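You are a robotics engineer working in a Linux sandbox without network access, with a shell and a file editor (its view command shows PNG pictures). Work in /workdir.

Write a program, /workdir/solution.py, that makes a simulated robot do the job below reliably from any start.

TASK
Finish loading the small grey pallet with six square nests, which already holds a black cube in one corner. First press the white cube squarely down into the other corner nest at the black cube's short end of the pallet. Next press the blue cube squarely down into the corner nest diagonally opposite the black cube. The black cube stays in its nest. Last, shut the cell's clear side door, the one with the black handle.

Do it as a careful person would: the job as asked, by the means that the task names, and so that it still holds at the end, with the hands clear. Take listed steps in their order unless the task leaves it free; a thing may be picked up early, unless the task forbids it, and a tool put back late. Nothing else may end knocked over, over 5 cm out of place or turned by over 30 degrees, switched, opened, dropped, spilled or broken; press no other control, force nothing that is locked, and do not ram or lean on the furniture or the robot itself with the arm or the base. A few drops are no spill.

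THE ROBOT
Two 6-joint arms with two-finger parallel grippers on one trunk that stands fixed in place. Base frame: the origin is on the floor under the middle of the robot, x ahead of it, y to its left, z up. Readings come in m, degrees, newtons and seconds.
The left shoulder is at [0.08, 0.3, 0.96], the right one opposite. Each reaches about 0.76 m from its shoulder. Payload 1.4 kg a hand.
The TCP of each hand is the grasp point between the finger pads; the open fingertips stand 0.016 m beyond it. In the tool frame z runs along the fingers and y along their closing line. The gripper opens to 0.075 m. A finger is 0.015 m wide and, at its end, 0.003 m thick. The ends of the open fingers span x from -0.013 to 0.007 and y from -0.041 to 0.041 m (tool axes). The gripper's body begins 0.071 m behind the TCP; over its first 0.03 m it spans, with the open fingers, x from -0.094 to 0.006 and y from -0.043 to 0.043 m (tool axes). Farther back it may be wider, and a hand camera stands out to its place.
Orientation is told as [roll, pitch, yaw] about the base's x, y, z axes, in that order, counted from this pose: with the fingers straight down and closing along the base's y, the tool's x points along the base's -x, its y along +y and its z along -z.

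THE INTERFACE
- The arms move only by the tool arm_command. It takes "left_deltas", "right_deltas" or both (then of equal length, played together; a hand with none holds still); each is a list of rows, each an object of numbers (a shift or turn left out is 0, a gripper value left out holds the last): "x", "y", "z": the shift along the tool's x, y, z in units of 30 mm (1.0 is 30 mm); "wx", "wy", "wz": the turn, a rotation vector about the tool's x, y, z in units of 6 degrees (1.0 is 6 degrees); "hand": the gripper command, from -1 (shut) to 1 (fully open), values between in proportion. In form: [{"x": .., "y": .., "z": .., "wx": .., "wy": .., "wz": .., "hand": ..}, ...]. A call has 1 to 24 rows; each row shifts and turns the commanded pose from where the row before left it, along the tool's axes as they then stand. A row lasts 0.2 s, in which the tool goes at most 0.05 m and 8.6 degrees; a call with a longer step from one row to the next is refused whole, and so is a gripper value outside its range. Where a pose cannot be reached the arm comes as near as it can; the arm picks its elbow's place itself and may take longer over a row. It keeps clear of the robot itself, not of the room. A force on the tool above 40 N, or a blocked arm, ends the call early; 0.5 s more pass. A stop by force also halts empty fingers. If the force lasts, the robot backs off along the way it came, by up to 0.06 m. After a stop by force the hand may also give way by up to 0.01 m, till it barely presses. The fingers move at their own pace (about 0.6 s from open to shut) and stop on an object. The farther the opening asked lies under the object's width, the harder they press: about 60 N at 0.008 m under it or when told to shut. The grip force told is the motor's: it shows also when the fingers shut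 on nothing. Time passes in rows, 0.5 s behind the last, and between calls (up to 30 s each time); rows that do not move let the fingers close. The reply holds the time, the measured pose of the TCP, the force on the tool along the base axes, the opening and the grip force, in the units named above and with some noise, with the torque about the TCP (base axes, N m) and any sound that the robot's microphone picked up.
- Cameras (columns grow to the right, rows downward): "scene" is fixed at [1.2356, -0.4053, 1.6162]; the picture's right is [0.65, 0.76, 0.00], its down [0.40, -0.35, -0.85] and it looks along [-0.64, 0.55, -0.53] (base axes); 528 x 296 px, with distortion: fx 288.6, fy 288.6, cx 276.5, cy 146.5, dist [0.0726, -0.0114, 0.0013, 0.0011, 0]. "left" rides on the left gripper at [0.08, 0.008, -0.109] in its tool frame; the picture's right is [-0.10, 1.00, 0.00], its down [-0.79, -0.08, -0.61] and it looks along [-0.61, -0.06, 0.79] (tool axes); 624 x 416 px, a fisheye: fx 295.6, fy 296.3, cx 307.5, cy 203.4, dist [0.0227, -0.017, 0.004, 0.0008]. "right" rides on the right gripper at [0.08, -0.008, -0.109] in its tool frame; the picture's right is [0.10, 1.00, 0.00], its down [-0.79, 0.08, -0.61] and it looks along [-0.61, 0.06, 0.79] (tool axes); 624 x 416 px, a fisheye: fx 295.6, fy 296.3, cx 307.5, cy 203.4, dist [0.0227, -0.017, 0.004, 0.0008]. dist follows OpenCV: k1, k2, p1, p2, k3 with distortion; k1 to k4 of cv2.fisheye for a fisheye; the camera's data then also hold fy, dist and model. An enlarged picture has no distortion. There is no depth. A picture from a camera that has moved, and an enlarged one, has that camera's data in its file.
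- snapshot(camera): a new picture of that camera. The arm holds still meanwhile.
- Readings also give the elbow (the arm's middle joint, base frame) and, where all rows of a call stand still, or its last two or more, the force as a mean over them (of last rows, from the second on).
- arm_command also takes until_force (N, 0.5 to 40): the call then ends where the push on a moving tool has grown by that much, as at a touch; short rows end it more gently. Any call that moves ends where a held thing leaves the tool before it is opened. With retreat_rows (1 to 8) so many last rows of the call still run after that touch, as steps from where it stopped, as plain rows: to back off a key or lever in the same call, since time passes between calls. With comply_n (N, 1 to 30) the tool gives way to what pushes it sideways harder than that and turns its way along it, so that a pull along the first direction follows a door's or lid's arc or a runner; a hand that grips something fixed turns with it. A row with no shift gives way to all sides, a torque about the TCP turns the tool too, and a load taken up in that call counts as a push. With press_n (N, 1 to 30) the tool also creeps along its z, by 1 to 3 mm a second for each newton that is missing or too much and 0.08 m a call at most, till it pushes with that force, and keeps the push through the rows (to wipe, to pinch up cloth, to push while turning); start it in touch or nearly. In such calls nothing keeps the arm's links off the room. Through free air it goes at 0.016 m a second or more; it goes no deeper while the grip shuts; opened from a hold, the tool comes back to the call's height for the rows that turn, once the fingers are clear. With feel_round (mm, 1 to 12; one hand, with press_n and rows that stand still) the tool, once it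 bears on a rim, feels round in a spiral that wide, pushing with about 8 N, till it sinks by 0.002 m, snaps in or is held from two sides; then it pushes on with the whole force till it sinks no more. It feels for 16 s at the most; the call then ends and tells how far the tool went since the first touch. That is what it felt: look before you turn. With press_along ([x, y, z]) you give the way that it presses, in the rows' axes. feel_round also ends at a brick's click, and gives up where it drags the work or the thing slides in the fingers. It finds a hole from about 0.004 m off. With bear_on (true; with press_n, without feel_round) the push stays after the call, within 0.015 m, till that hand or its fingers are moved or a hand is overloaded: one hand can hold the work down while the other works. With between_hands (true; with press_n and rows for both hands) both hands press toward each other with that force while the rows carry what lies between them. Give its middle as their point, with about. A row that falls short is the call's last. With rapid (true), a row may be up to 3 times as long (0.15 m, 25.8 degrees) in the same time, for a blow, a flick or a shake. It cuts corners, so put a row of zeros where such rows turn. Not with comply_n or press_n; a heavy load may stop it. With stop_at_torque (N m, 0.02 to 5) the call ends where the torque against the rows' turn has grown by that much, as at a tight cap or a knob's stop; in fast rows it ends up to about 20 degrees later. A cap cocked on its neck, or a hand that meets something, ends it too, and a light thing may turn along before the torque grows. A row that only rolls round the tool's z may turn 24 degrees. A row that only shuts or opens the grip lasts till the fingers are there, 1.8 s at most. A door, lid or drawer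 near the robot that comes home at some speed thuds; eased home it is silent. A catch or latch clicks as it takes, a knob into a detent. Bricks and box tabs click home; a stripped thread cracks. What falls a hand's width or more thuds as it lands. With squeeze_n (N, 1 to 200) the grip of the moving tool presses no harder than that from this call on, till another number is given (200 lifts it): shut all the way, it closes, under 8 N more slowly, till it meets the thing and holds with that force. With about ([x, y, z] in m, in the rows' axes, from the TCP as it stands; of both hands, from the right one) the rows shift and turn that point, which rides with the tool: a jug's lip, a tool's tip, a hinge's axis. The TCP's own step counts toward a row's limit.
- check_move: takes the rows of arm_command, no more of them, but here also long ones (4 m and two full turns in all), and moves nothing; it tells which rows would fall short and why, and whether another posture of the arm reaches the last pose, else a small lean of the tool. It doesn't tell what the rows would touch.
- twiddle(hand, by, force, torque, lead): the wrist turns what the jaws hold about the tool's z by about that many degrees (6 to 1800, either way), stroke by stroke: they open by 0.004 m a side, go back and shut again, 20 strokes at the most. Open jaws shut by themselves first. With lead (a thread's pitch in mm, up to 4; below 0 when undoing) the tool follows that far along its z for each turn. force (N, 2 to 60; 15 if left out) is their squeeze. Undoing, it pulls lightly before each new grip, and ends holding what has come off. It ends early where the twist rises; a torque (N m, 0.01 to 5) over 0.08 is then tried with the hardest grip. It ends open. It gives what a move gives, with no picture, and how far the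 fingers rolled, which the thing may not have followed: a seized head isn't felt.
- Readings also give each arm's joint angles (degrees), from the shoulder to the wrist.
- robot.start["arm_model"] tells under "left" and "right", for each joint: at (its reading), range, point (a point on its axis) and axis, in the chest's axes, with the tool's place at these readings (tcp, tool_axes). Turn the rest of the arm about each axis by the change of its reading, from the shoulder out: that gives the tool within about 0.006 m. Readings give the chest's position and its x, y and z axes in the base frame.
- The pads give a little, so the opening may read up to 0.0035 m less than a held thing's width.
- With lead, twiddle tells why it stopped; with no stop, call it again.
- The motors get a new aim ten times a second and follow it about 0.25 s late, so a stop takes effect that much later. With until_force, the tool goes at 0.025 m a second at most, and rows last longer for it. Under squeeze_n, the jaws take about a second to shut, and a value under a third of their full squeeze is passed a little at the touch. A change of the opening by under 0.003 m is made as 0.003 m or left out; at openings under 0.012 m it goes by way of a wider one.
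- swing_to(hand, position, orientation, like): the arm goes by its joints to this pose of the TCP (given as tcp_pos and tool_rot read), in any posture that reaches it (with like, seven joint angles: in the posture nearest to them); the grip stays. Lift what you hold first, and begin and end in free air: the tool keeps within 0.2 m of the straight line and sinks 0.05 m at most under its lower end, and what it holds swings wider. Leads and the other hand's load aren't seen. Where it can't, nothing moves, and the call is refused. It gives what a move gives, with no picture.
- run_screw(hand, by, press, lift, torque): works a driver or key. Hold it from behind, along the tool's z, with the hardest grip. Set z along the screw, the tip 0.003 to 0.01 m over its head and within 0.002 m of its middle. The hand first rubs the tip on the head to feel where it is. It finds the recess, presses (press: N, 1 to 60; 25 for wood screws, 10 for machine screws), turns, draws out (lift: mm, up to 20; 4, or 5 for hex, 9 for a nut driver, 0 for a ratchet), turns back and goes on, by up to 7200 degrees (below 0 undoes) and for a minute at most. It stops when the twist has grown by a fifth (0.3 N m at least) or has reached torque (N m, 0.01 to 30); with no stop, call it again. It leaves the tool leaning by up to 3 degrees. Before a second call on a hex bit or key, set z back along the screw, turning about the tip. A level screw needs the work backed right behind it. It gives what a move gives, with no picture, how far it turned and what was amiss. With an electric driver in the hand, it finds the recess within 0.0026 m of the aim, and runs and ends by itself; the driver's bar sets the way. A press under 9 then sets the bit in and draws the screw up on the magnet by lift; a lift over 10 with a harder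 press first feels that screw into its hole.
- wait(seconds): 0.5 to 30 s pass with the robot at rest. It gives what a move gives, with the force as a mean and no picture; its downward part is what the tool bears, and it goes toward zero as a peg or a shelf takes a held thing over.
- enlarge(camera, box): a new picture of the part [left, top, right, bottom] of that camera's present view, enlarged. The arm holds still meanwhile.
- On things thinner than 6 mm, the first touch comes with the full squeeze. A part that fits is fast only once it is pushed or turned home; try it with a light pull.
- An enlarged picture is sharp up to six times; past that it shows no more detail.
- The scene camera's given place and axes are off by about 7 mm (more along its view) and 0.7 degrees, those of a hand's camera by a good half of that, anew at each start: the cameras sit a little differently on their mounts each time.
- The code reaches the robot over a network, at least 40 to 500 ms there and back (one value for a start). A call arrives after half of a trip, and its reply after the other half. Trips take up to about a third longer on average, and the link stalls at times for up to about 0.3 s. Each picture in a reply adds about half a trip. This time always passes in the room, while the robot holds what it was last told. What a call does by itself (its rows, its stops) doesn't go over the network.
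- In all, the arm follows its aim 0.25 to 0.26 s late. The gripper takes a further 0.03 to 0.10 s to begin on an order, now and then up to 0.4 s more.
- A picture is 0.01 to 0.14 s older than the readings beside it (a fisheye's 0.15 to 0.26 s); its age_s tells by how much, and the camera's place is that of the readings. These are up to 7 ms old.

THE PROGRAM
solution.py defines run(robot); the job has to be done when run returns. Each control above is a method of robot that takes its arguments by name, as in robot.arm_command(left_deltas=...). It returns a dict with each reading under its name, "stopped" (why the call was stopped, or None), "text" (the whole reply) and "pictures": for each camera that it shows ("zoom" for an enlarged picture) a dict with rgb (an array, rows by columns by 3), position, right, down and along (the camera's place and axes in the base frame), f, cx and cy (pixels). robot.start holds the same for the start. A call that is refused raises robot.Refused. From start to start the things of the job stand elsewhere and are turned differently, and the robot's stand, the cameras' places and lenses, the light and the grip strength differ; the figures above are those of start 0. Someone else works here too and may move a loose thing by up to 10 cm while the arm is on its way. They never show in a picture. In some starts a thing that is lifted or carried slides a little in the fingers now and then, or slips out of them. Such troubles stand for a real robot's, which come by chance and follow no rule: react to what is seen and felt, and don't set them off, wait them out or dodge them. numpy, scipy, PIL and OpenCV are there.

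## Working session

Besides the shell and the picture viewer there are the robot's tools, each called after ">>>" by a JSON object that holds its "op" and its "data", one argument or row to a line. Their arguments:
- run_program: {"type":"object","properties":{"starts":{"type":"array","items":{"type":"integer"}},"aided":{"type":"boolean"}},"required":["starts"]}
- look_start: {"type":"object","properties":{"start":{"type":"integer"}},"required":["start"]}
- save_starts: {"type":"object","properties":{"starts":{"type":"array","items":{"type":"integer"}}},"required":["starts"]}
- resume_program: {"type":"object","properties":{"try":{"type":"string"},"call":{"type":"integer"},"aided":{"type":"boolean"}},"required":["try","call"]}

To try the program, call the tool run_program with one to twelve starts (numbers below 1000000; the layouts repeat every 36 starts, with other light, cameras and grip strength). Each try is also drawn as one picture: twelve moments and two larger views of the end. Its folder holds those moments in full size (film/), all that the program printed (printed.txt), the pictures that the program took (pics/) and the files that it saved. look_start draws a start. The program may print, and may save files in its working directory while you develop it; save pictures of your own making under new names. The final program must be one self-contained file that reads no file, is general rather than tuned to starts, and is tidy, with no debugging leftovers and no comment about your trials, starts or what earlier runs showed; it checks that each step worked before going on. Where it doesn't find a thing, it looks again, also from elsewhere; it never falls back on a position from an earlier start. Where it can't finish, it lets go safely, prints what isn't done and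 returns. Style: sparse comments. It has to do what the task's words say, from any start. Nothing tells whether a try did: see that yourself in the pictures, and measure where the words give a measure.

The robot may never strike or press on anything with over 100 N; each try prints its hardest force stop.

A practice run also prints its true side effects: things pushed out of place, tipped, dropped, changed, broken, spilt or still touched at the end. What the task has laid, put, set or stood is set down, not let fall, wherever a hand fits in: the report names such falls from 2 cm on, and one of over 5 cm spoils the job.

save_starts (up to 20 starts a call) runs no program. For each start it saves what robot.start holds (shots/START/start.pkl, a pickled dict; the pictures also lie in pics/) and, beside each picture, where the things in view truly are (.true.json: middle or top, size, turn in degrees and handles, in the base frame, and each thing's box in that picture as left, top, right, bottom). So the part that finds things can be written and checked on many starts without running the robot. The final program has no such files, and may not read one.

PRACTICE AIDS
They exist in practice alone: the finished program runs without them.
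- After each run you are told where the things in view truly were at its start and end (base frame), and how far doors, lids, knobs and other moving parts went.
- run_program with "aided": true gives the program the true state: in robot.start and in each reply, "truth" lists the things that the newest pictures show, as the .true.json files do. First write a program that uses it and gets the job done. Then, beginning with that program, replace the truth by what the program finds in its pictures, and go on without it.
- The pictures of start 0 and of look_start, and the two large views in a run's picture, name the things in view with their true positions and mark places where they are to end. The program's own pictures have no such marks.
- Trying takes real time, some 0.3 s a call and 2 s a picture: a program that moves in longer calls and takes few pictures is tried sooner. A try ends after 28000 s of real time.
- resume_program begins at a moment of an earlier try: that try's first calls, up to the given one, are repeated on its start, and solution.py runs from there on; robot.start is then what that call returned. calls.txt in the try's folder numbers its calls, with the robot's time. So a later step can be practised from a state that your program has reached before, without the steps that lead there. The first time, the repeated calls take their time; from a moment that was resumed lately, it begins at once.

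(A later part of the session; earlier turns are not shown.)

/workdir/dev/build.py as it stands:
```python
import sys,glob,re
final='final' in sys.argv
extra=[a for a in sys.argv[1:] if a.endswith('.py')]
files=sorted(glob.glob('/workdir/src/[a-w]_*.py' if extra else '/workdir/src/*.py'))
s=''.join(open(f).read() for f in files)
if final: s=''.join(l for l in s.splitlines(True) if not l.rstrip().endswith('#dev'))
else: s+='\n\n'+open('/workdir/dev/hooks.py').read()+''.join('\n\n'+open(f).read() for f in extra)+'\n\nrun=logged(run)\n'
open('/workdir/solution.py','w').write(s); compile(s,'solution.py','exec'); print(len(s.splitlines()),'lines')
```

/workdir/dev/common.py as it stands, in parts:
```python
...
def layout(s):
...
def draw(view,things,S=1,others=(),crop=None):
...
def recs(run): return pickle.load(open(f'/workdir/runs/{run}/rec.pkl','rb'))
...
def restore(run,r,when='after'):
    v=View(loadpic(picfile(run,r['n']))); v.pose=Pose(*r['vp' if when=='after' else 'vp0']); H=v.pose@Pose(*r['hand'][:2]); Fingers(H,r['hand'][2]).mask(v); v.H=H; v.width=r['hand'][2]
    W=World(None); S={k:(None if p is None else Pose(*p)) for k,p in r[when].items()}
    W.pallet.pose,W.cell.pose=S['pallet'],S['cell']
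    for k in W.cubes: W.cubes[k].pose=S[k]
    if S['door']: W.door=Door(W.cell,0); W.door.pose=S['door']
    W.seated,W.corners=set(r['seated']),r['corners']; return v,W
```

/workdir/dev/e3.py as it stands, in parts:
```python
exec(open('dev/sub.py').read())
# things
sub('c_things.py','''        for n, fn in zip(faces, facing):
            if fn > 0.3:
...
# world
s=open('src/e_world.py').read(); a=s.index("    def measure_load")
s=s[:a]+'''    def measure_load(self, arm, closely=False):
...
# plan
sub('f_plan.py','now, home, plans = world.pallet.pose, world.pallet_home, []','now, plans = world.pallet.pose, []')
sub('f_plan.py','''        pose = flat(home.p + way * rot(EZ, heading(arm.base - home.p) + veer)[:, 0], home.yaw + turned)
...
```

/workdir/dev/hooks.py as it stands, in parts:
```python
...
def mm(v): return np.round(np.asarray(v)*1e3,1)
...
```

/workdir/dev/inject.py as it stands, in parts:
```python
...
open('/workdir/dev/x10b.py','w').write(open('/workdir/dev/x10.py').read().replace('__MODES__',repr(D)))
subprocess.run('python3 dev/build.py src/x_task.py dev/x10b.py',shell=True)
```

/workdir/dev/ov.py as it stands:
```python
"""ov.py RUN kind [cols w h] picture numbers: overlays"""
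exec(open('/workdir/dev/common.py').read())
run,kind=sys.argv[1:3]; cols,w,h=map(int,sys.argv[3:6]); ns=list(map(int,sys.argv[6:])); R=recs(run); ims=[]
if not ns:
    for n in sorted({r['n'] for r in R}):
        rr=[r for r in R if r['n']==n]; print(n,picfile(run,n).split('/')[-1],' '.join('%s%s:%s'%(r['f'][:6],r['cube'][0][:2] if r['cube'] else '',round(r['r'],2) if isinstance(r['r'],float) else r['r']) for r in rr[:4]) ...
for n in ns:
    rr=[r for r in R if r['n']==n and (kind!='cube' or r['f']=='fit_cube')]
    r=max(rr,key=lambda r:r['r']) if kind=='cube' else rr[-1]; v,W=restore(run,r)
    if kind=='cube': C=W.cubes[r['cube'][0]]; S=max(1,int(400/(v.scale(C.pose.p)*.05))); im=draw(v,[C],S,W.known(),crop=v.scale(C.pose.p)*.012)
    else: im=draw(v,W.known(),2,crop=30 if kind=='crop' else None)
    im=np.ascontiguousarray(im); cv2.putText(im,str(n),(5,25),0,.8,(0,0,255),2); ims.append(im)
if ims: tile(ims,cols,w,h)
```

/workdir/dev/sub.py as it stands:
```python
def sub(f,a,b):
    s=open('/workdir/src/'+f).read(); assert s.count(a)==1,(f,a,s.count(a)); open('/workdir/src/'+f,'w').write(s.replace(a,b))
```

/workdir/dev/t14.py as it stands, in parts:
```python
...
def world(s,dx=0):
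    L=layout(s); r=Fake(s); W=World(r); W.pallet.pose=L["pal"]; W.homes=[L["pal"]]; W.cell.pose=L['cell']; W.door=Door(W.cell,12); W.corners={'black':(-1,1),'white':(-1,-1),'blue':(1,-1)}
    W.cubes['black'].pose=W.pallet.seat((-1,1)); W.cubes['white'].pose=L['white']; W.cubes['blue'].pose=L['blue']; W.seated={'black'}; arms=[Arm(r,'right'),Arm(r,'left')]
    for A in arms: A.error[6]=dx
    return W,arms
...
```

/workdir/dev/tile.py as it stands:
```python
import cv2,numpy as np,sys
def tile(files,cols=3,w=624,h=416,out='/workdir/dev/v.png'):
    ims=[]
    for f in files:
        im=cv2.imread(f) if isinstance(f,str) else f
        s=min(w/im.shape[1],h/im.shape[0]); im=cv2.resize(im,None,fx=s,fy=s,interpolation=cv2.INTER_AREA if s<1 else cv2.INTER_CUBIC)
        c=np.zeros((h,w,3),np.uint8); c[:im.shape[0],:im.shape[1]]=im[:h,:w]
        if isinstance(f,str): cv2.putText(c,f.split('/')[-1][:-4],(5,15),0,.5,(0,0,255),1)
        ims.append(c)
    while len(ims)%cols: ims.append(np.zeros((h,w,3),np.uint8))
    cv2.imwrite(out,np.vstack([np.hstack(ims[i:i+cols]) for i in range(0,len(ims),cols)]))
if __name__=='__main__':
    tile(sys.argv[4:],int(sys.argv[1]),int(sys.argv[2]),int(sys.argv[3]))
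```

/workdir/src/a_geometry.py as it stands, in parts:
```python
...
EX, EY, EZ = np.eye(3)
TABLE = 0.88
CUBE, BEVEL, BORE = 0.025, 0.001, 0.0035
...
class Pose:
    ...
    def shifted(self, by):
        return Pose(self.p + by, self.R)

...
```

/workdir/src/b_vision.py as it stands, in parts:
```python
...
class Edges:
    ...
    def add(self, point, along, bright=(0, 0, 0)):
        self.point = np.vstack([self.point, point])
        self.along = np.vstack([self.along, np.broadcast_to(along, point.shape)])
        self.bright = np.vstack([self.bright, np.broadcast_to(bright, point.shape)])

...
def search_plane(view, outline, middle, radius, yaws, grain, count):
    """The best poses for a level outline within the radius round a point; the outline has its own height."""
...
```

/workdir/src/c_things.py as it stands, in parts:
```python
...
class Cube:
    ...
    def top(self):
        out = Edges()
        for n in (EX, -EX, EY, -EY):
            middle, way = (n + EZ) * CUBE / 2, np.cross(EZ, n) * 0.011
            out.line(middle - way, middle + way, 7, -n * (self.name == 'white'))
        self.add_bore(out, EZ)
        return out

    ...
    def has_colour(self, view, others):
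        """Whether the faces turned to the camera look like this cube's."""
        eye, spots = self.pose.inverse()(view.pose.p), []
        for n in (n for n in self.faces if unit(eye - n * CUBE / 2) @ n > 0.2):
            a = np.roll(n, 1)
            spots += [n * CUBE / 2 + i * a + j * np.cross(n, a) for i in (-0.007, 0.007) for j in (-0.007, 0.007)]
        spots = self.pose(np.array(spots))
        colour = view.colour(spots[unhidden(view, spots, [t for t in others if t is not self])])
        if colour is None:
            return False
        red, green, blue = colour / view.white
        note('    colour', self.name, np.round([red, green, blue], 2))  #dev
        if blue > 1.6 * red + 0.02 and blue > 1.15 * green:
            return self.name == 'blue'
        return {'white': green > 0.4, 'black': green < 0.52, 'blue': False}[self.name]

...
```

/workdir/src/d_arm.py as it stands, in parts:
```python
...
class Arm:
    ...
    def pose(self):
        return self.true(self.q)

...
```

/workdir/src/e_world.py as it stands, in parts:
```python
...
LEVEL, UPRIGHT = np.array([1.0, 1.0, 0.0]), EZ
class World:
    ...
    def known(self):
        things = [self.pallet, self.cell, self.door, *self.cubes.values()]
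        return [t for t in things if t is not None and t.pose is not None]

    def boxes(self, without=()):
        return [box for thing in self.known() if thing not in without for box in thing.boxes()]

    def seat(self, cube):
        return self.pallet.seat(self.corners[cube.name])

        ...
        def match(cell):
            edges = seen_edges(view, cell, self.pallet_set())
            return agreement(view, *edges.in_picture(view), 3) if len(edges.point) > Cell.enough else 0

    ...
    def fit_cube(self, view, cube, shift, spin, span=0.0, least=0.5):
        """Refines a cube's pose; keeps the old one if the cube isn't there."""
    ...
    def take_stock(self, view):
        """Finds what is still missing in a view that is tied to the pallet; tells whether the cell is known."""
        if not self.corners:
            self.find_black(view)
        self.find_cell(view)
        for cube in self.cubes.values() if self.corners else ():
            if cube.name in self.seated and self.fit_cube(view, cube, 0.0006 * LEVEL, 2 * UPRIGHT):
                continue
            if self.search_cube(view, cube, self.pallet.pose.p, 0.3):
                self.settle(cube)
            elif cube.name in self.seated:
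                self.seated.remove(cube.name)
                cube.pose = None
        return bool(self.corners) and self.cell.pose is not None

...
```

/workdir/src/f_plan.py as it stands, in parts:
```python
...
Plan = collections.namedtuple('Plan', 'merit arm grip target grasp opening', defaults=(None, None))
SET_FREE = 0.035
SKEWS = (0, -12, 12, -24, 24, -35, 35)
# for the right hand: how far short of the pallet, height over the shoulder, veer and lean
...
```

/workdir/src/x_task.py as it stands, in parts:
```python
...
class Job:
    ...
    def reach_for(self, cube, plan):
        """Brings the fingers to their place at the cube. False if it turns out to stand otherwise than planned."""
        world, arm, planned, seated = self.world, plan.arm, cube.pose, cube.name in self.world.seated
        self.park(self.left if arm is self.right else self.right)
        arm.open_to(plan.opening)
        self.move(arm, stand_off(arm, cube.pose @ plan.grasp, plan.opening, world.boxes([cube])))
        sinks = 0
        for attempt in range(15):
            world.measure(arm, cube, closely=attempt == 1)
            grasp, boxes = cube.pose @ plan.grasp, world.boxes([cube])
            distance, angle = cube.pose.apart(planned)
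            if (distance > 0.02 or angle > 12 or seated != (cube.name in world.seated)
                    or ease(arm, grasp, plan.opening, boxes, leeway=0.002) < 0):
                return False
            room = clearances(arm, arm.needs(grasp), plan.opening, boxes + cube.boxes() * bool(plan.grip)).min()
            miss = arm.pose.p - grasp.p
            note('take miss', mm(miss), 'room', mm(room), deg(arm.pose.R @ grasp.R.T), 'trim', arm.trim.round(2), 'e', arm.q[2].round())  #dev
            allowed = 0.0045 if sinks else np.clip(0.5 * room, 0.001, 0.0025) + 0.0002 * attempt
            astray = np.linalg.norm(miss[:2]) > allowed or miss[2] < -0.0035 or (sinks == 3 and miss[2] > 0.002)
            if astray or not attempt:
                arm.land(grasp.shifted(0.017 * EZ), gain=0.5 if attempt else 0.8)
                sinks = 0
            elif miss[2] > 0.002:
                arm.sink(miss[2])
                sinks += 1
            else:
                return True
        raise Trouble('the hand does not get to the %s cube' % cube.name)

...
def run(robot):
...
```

```bash
cd /workdir && grep -v colour runs/033_start297/notes.txt | awk '/^press/{f=1} f{print; n++} n>45{exit}' | cut -c1-200 | grep -v "^  fit [a-z]* 0\.[0-3]"
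```

```text
press [-3.8 -0.3  6.3]
  [43] snapshot right
  lock 0.77 d [-0.4  0.4 -0.4] [ 0.2 -0.2  0. ] spread 2.7 0.4
  fit white 0.78 [0.4 1.3 0.1] [ 1.7 -1.5 -1.1]
  [44] enlarge right
  fit white 0.88 [-0.9 -0.4  0.5] [-1.4  1.4 -0.8]
  seat white [1.1 0.1 0.6] [-0.3 -0.2 -1.9]
route 20.0 (0.048, 0, 0)
  [47] snapshot right
  lock 0.81 d [0.1 0.  3.1] [ 0.1 -0.2  0. ] spread 4.1 0.6
cell [0.   0.28 0.59 0.26 0.33 0.86 0.86 0.62 0.86] [613.6  41.5 880. ] -45.3131
  fit white 0.59 [-0.  0.  0.] [ 0.  0. -0.]
  fit black 0.87 [ 0.  -0.2  0. ] [0.  0.  0.2]
route 113.5 (0.048, 0, 0)
  [49] snapshot right
  lock 0.83 d [-0.6 -0.5 -0.7] [-0.1  0.2 -0.1] spread 2.5 0.4
cell [0.   0.56 0.27 0.62 0.57 0.57 0.74 0.74 0.6 ] [613.9  41.4 880. ] -45.3386
  fit white 0.54 [0.8 1.2 0.4] [ 0.1 -0.3  2.5]
  fit white 0.58 [0.5 0.2 0.4] [ 0.1 -0.5  1.2]
  fit white 0.44 [ 0.2 -0.2 -0. ] [-0.7 -0.5  2.5]
  fit white 0.44 [-0.6  2.3  0.2] [ 1.  -0.6  0.1]
  fit white 0.57 [-0.9  0.3 -0.2] [-0.9  4.4 -0.7]
  fit white 0.42 [ 0.3 -1.  -0.1] [-0.9 -0.4  2.2]
  fit white 0.49 [-0.3 -2.4 -0.3] [-1.3 -3.4  2. ]
  fit white 0.48 [4.  0.4 0.5] [-3.5 -1.2  2.2]
```

```bash
cd /workdir && python3 dev/ov.py 033_start297 full 1 1 1 | head -40 | cut -c1-150
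```

```text
3 007_right.png lock:True find_b:None find_c:None fit_cuwh:0.0
4 011_right.png lock:True fit_cuwh:0.66
5 014_right.png lock:True fit_cuwh:0.82
6 015_zoom.png fit_cuwh:0.79
7 017_right.png lock:True fit_cuwh:0.93
8 019_right.png lock:True
9 020_zoom.png fit_cuwh:0.68
10 023_right.png lock:True
11 024_zoom.png fit_cuwh:0.87
12 026_right.png lock:True
13 029_right.png lock:True
14 032_right.png lock:True
15 035_right.png lock:True
16 038_right.png lock:True
17 040_right.png lock:True
19 045_right.png lock:True
20 054_right.png lock:True fit_cuwh:0.78
21 055_zoom.png fit_cuwh:0.88
22 059_right.png lock:True find_c:None fit_cuwh:0.59 fit_cubl:0.87
23 061_right.png lock:True find_c:None fit_cuwh:0.0 fit_cuwh:0.54
24 066_right.png lock:True fit_cuwh:0.54
25 068_right.png lock:True fit_cuwh:0.0 fit_cuwh:0.93 fit_cuwh:0.0
26 069_zoom.png fit_cuwh:0.93
27 074_right.png lock:None fit_cubl:0.92
28 076_right.png lock:None fit_cubl:0.67
29 077_zoom.png fit_cubl:0.69
30 080_right.png lock:None fit_cubl:0.75
31 082_right.png lock:None fit_cubl:0.7
32 088_right.png lock:None fit_cubl:0.86
33 093_right.png lock:None fit_cubl:1.0
34 095_right.png lock:None fit_cubl:0.92
35 096_zoom.png fit_cubl:0.98
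36 098_right.png lock:None fit_cubl:0.88
37 101_right.png lock:None fit_cubl:0.97
38 103_right.png lock:None
39 104_zoom.png fit_cubl:0.97
40 106_right.png lock:True
41 107_zoom.png fit_cubl:1.0
42 110_right.png lock:True
43 112_right.png lock:True
```

```bash
cd /workdir && python3 dev/ov.py 033_start297 crop 2 780 520 3 22 23 24
```

```text
(no output)
```

View /workdir/dev/v.png

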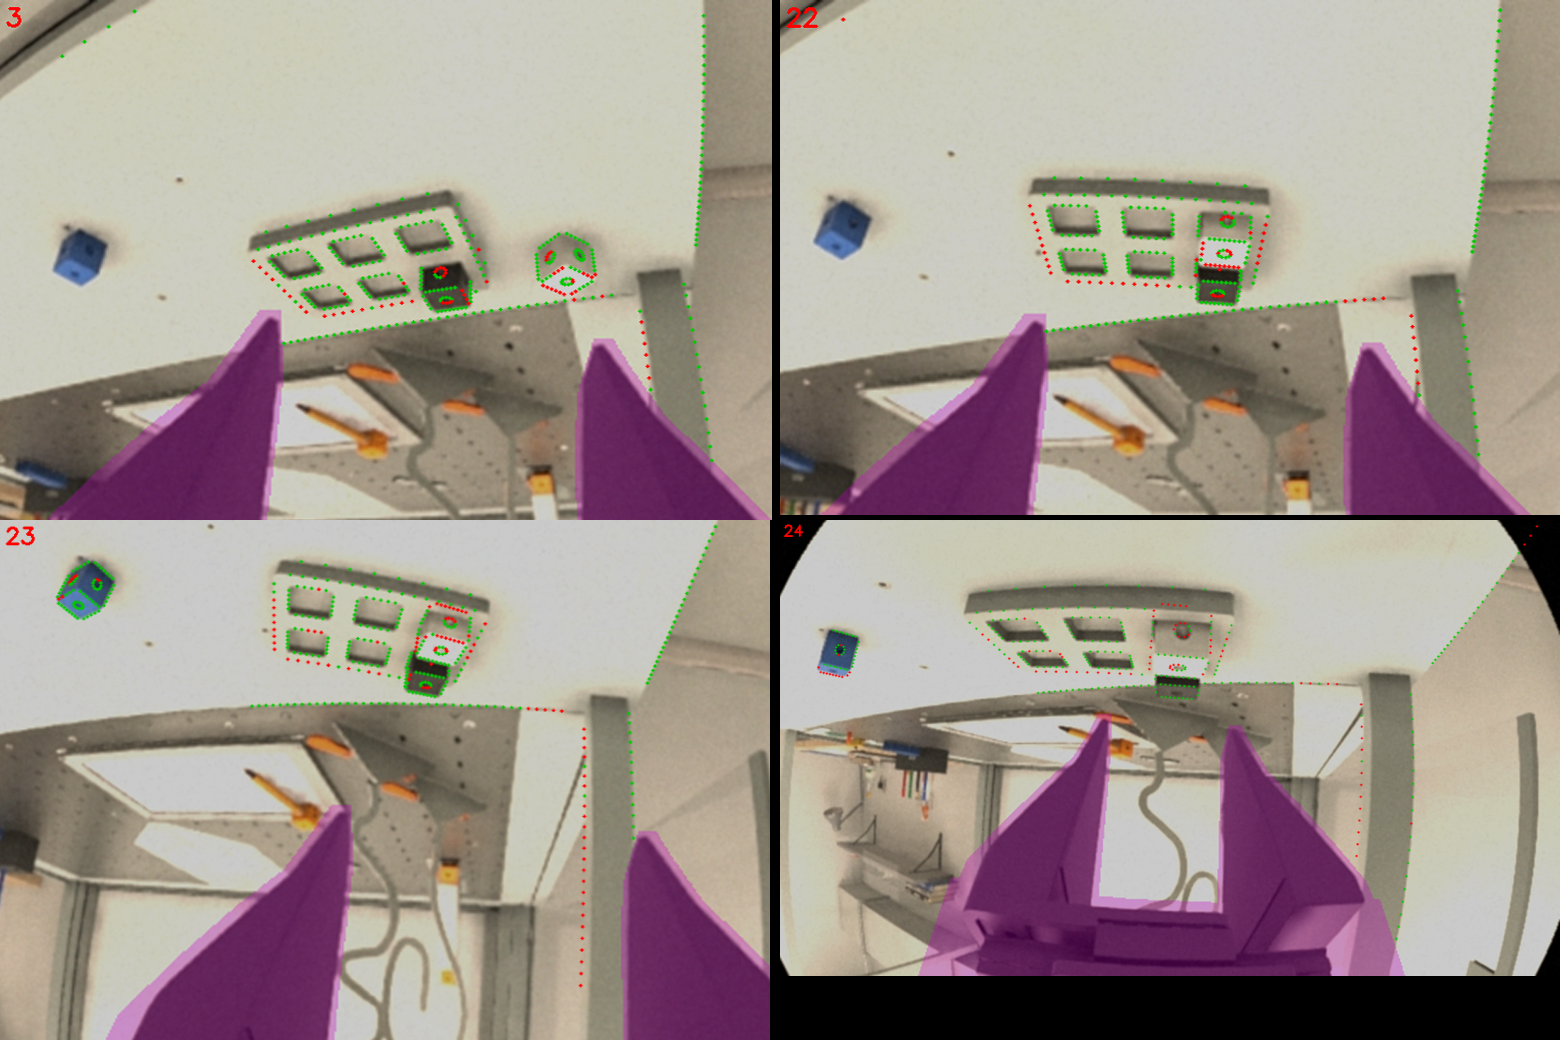

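```bash
cd /workdir && cat > dev/t42.py <<'E'
exec(open('/workdir/dev/common.py').read())
from multiprocessing import Pool
def one(run):
    try: R=recs(run)
    except Exception: return ''
    out=[]; seen=set()
    for r in R:
        if r['f']!='find_cell' or r['n'] in seen or not r['corners']: continue
        seen.add(r['n']); last=[x for x in R if x['n']==r['n']][-1]
        v,W=restore(run,last); s=[]
        for name in ('white','blue'):
            c=W.cubes[name]; old=c.pose; seated=name in W.seated
            if not seated: c.pose=W.seat(c)
            sh=W.fit_cube(v,c,0.0006*LEVEL,2*UPRIGHT,least=0); col=c.has_colour(v,W.known()); c.pose=old
            s.append('%s%s%.2f%s'%(name[0],'S' if seated else 'e',sh,'' if col else 'x'))
            if not seated:
                L=layout(int(run.split('start')[1]))
                g=search_plane(v,c.top(),np.array([*W.pallet.pose.p[:2],TABLE+CUBE/2]),.3,np.arange(0,90,10.),.0012,60)
                ref=old.p if old is not None else L[name].p+W.pallet.pose.p-L['pal'].p
                k=[i for i,p in enumerate(g) if np.linalg.norm(p.p-ref)<(.006 if old is not None else .02)]
                s.append('#%s%s'%(k[0] if k else '-','' if old is not None else '?'))
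        out.append(' '.join(s))
    return run[-8:]+' | '+' | '.join(out)
runs=sorted(r.split('/')[-1] for r in sum([glob.glob('/workdir/runs/%s*'%a) for a in sys.argv[1:]],[]))
with Pool(os.cpu_count()) as p: print('\n'.join(filter(None,p.map(one,runs))))
E
time python3 dev/t42.py 029 030 032 033
```

```text
start220 | we0.09 #0 be0.14x #2 | wS0.82 bS0.75
start221 | we0.14 #0 be0.08x #1 | wS0.84 bS0.77
start222 | we0.14 #0 be0.09x #2 | wS0.84 bS0.79
start227 | we0.12 #0 be0.17x #1 | we0.21 #0 be0.09x #1 | we0.16 #0 be0.08x #1 | we0.14 #0 be0.12x #1 | wS0.79 bS0.77
start228 | we0.05 #0 be0.17x #2 | wS0.82 bS0.76
start230 | we0.09 #0 be0.09x #1 | wS0.66 bS0.77
start231 | we0.20 #0 be0.12x #1 | wS0.86 bS0.77
start233 | we0.09 #0 be0.12x #1 | wS0.74 be0.12x #1 | wS0.79 be0.14x #1 | wS0.79 be0.17x #1 | wS0.77 be0.14x #1 | wS0.77 be0.14x #1 | wS0.74 be0.12x #1 | wS0.79 be0.15x #1
start237 | we0.16 #0 be0.11x #2 | wS0.79 bS0.71
start239 | we0.14 #0 be0.18x #2 | wS0.88 bS0.79
start240 | we0.22 #0 be0.24x #1 | wS0.78 bS0.75
start243 | we0.19 #0 be0.21x #1 | wS0.92 bS0.77
start224 | we0.12 #0 be0.27x #3 | wS0.79 bS0.74
start227 | we0.16 #0 be0.17x #2 | wS0.88 bS0.77
start232 | we0.33x #0 be0.19x #0 | we0.37x #0 be0.26x #1 | wS0.91 bS0.77
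start233 | we0.14 #0 be0.11x #1 | wS0.77 bS0.79
start244 | we0.27 #0 be0.12x #0 | wS0.82 be0.17x #1 | wS0.80 bS0.76
start246 | we0.08 #0 be0.11x #1 | we0.18 #0 be0.12x #1 | we0.09 #0 be0.18x #1 | we0.15 #0 be0.08x #1 | we0.14 #0 be0.06x #1 | we0.08 #0 be0.12x #1 | we0.12 #0 be0.14x #1 | we0.05 #0 be0.14x #1 | wS0.75 bS0.79
start250 | we0.12 #0 be0.14x #2 | wS0.84 bS0.82
start263 | we0.11 #0 be0.14x #1 | we0.07 #0 be0.11x #2 | wS0.84 bS0.78
_start13 | we0.29 #0 be0.15x #2 | wS0.75 bS0.77
_start15 | we0.20 #0 be0.11x #2 | wS0.77 bS0.77
start218 | we0.15 #0 be0.14x #2 | wS0.79 bS0.80
start233 | we0.09 #0 be0.09x #1 | wS0.79 bS0.79
start246 | we0.11 #0 be0.09x #1 | we0.12 #0 be0.11x #0 | wS0.77 bS0.80
2_start6 | we0.18 #0 be0.08x #2 | wS0.84 bS0.76
2_start7 | we0.20 #0 be0.17x #2 | wS0.80 bS0.76
start289 | we0.17 #0 be0.13x #1 | wS0.86 bS0.75
start296 | we0.16 #0 be0.20x #0 | wS0.86 bS0.77
start297 | we0.14 #4 be0.12x #1? | wS0.59 be0.16x #1? | we0.34 #- be0.07x #1 | wS0.58 bS0.79
start299 | we0.12 #0 be0.14x #1 | wS0.89 be0.14x #2 | wS0.89 be0.08x #2 | wS0.86 bS0.77
start304 | we0.43x #0 be0.21x #0 | we0.26 #0 be0.11x #1 | wS0.77 bS0.80
start307 | we0.16 #0 be0.18x #1 | wS0.82 bS0.75
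start310 | we0.25x #0 be0.24x #1 | wS0.82 bS0.76
start313 | we0.12 #0 be0.18x #1 | wS0.76 bS0.80
start314 | we0.20 #0 be0.21x #1 | wS0.78 bS0.74
start316 | we0.20 #0 be0.14x #1 | wS0.75 bS0.82
start322 | we0.08 #0 be0.11x #1 | wS0.86 bS0.84
start323 | we0.20 #0 be0.17x #2 | wS0.88 bS0.73
real	0m26.842s
user	0m50.752s
sys	0m1.458s
```

```bash
cd /workdir && grep -n "blue" runs/033_start297/notes.txt | head -8; cat > dev/t43.py <<'E'
exec(open('/workdir/dev/common.py').read())
run='033_start297'; R=recs(run); ims=[]
for n in (3,22):
    last=[x for x in R if x['n']==n][-1]; v,W=restore(run,last); c=W.cubes['blue']
    g=search_plane(v,c.top(),np.array([*W.pallet.pose.p[:2],TABLE+CUBE/2]),.3,np.arange(0,90,10.),.0012,12)
    c.pose=g[1]; print(mm(c.pose.p),c.pose.yaw,c.has_colour(v,W.known()),NOTES[-1]); ims.append(draw(v,[c],8,crop=15))
    print(W.fit_cube(v,c,(.005,.005,.002),(.5,.5,8),least=0),mm(c.pose.p),c.pose.yaw);  ims.append(draw(v,[c],8,crop=15))
tile(ims,4,390,390)
E
python3 dev/t43.py
```

```text
318:    colour blue [0.38 0.36 0.35]
319:    colour blue [0.46 0.45 0.44]
320:    colour blue [0.36 0.35 0.35]
321:    colour blue [0.37 0.35 0.35]
322:    colour blue [0.37 0.35 0.37]
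323:    colour blue [0.71 0.7  0.68]
324:    colour blue [0.36 0.34 0.34]
325:    colour blue [0.28 0.27 0.26]
[ 745.9 -310.6  892.5] 59.99999999999999 False     colour blue [0.39 0.5  0.61]
0.9142857142857143 [ 746.9 -310.   892.2] 59.455338586975024
[ 747.1 -313.5  892.5] 59.99999999999999 False     colour blue [0.39 0.45 0.64]
0.8714285714285714 [ 747.9 -313.4  892.1] 58.63389623509696
```

View /workdir/dev/v.png

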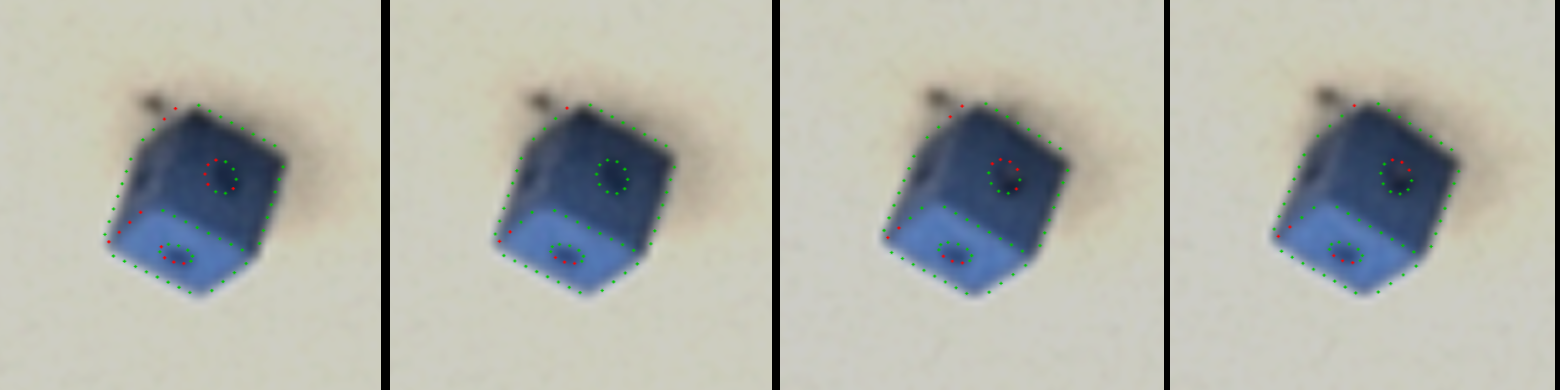

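```bash
cd /workdir && python3 - <<'E'
import glob,re,numpy as np
A=[]
for f in glob.glob('runs/02[5-9]*/notes.txt')+glob.glob('runs/03*/notes.txt'):
    L=open(f).read().split('\n')
    for i,l in enumerate(L):
        m=re.match(r'\s+colour (\w+) \[(.*)\]',l)
        if m:
            r,g,b=map(float,m.group(2).split()); p=re.match(r'\s+fit (\w+) ([\d.]+)',L[i-1])
            A.append((m.group(1),r,g,b,float(p.group(2)) if p and p.group(1)==m.group(1) else -1))
for name in('white','blue','black'):
    a=np.array([x[1:] for x in A if x[0]==name]); ratio=(a[:,2]-.02)/a[:,0]
    print(name,len(a),np.histogram(ratio,[0,1,1.1,1.2,1.3,1.4,1.5,1.6,1.8,2,2.5,9])[0])
    k=a[:,3]>.65
    if k.any(): print('  good fits: ratio',np.percentile(ratio[k],[0,5,50,95,100]).round(2),'b/g',np.percentile(a[k,2]/a[k,1],[0,5,50,95,100]).round(2),'green',np.percentile(a[k,1],[0,5,50,95,100]).round(2))
import collections
B=[]
for f in glob.glob('runs/02[5-9]*/notes.txt')+glob.glob('runs/03*/notes.txt'):
    L=open(f).read().split('\n')
    for i,l in enumerate(L):
        if l.startswith('black ['):
            v=list(map(float,l[7:-1].split())); k=int(np.argmax(v)); B.append((max(v),sorted(v)[-2],L[i-4+k]))
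g=[float(re.findall(r'[\d.]+',b[2])[1]) for b in B if 'colour' in b[2]]
print('black share',np.percentile([b[0] for b in B],[0,5,50]),'second',max(b[1] for b in B),'green',np.percentile(g,[0,50,95,100]))
E
```

```text
white 7102 [5385 1711    6    0    0    0    0    0    0    0    0]
  good fits: ratio [0.9  0.95 0.96 0.97 0.99] b/g [0.97 0.97 0.99 1.01 1.02] green [0.62 0.67 0.75 0.96 1.16]
blue 3670 [3116  364    6    6   20    4    2   15   26   52   59]
  good fits: ratio [0.89 0.96 2.41 2.7  2.74] b/g [0.94 1.   1.65 1.74 1.75] green [0.17 0.33 0.42 0.46 0.69]
black 248 [228  20   0   0   0   0   0   0   0   0   0]
black share [0.67   0.6815 0.8   ] second 0.44 green [0.29   0.31   0.3395 0.36  ]
```

```bash
cd /workdir && python3 - <<'E'
exec(open('dev/sub.py').read())
sub('c_things.py',"if blue > 1.6 * red + 0.02 and blue > 1.15 * green:","if blue > 1.3 * red + 0.02 and blue > 1.1 * green:")
sub('e_world.py',"""            if cube.name in self.seated and self.fit_cube(view, cube, 0.0006 * LEVEL, 2 * UPRIGHT):
                continue
""","""            if cube.name in self.seated and self.fit_cube(view, cube, 0.0006 * LEVEL, 2 * UPRIGHT, least=0.42):
                continue
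""")
sub('x_task.py',"""            grasp, boxes = cube.pose @ plan.grasp, world.boxes([cube])
""","""            grasp, boxes = (cube.pose @ plan.grasp).shifted(GRIP_SAG * bool(plan.grip) * EZ), world.boxes([cube])
""")
sub('f_plan.py',"SET_FREE = 0.035\n","SET_FREE, GRIP_SAG = 0.035, 0.0012\n")
E
python3 dev/build.py
```

```text
1806 lines
```

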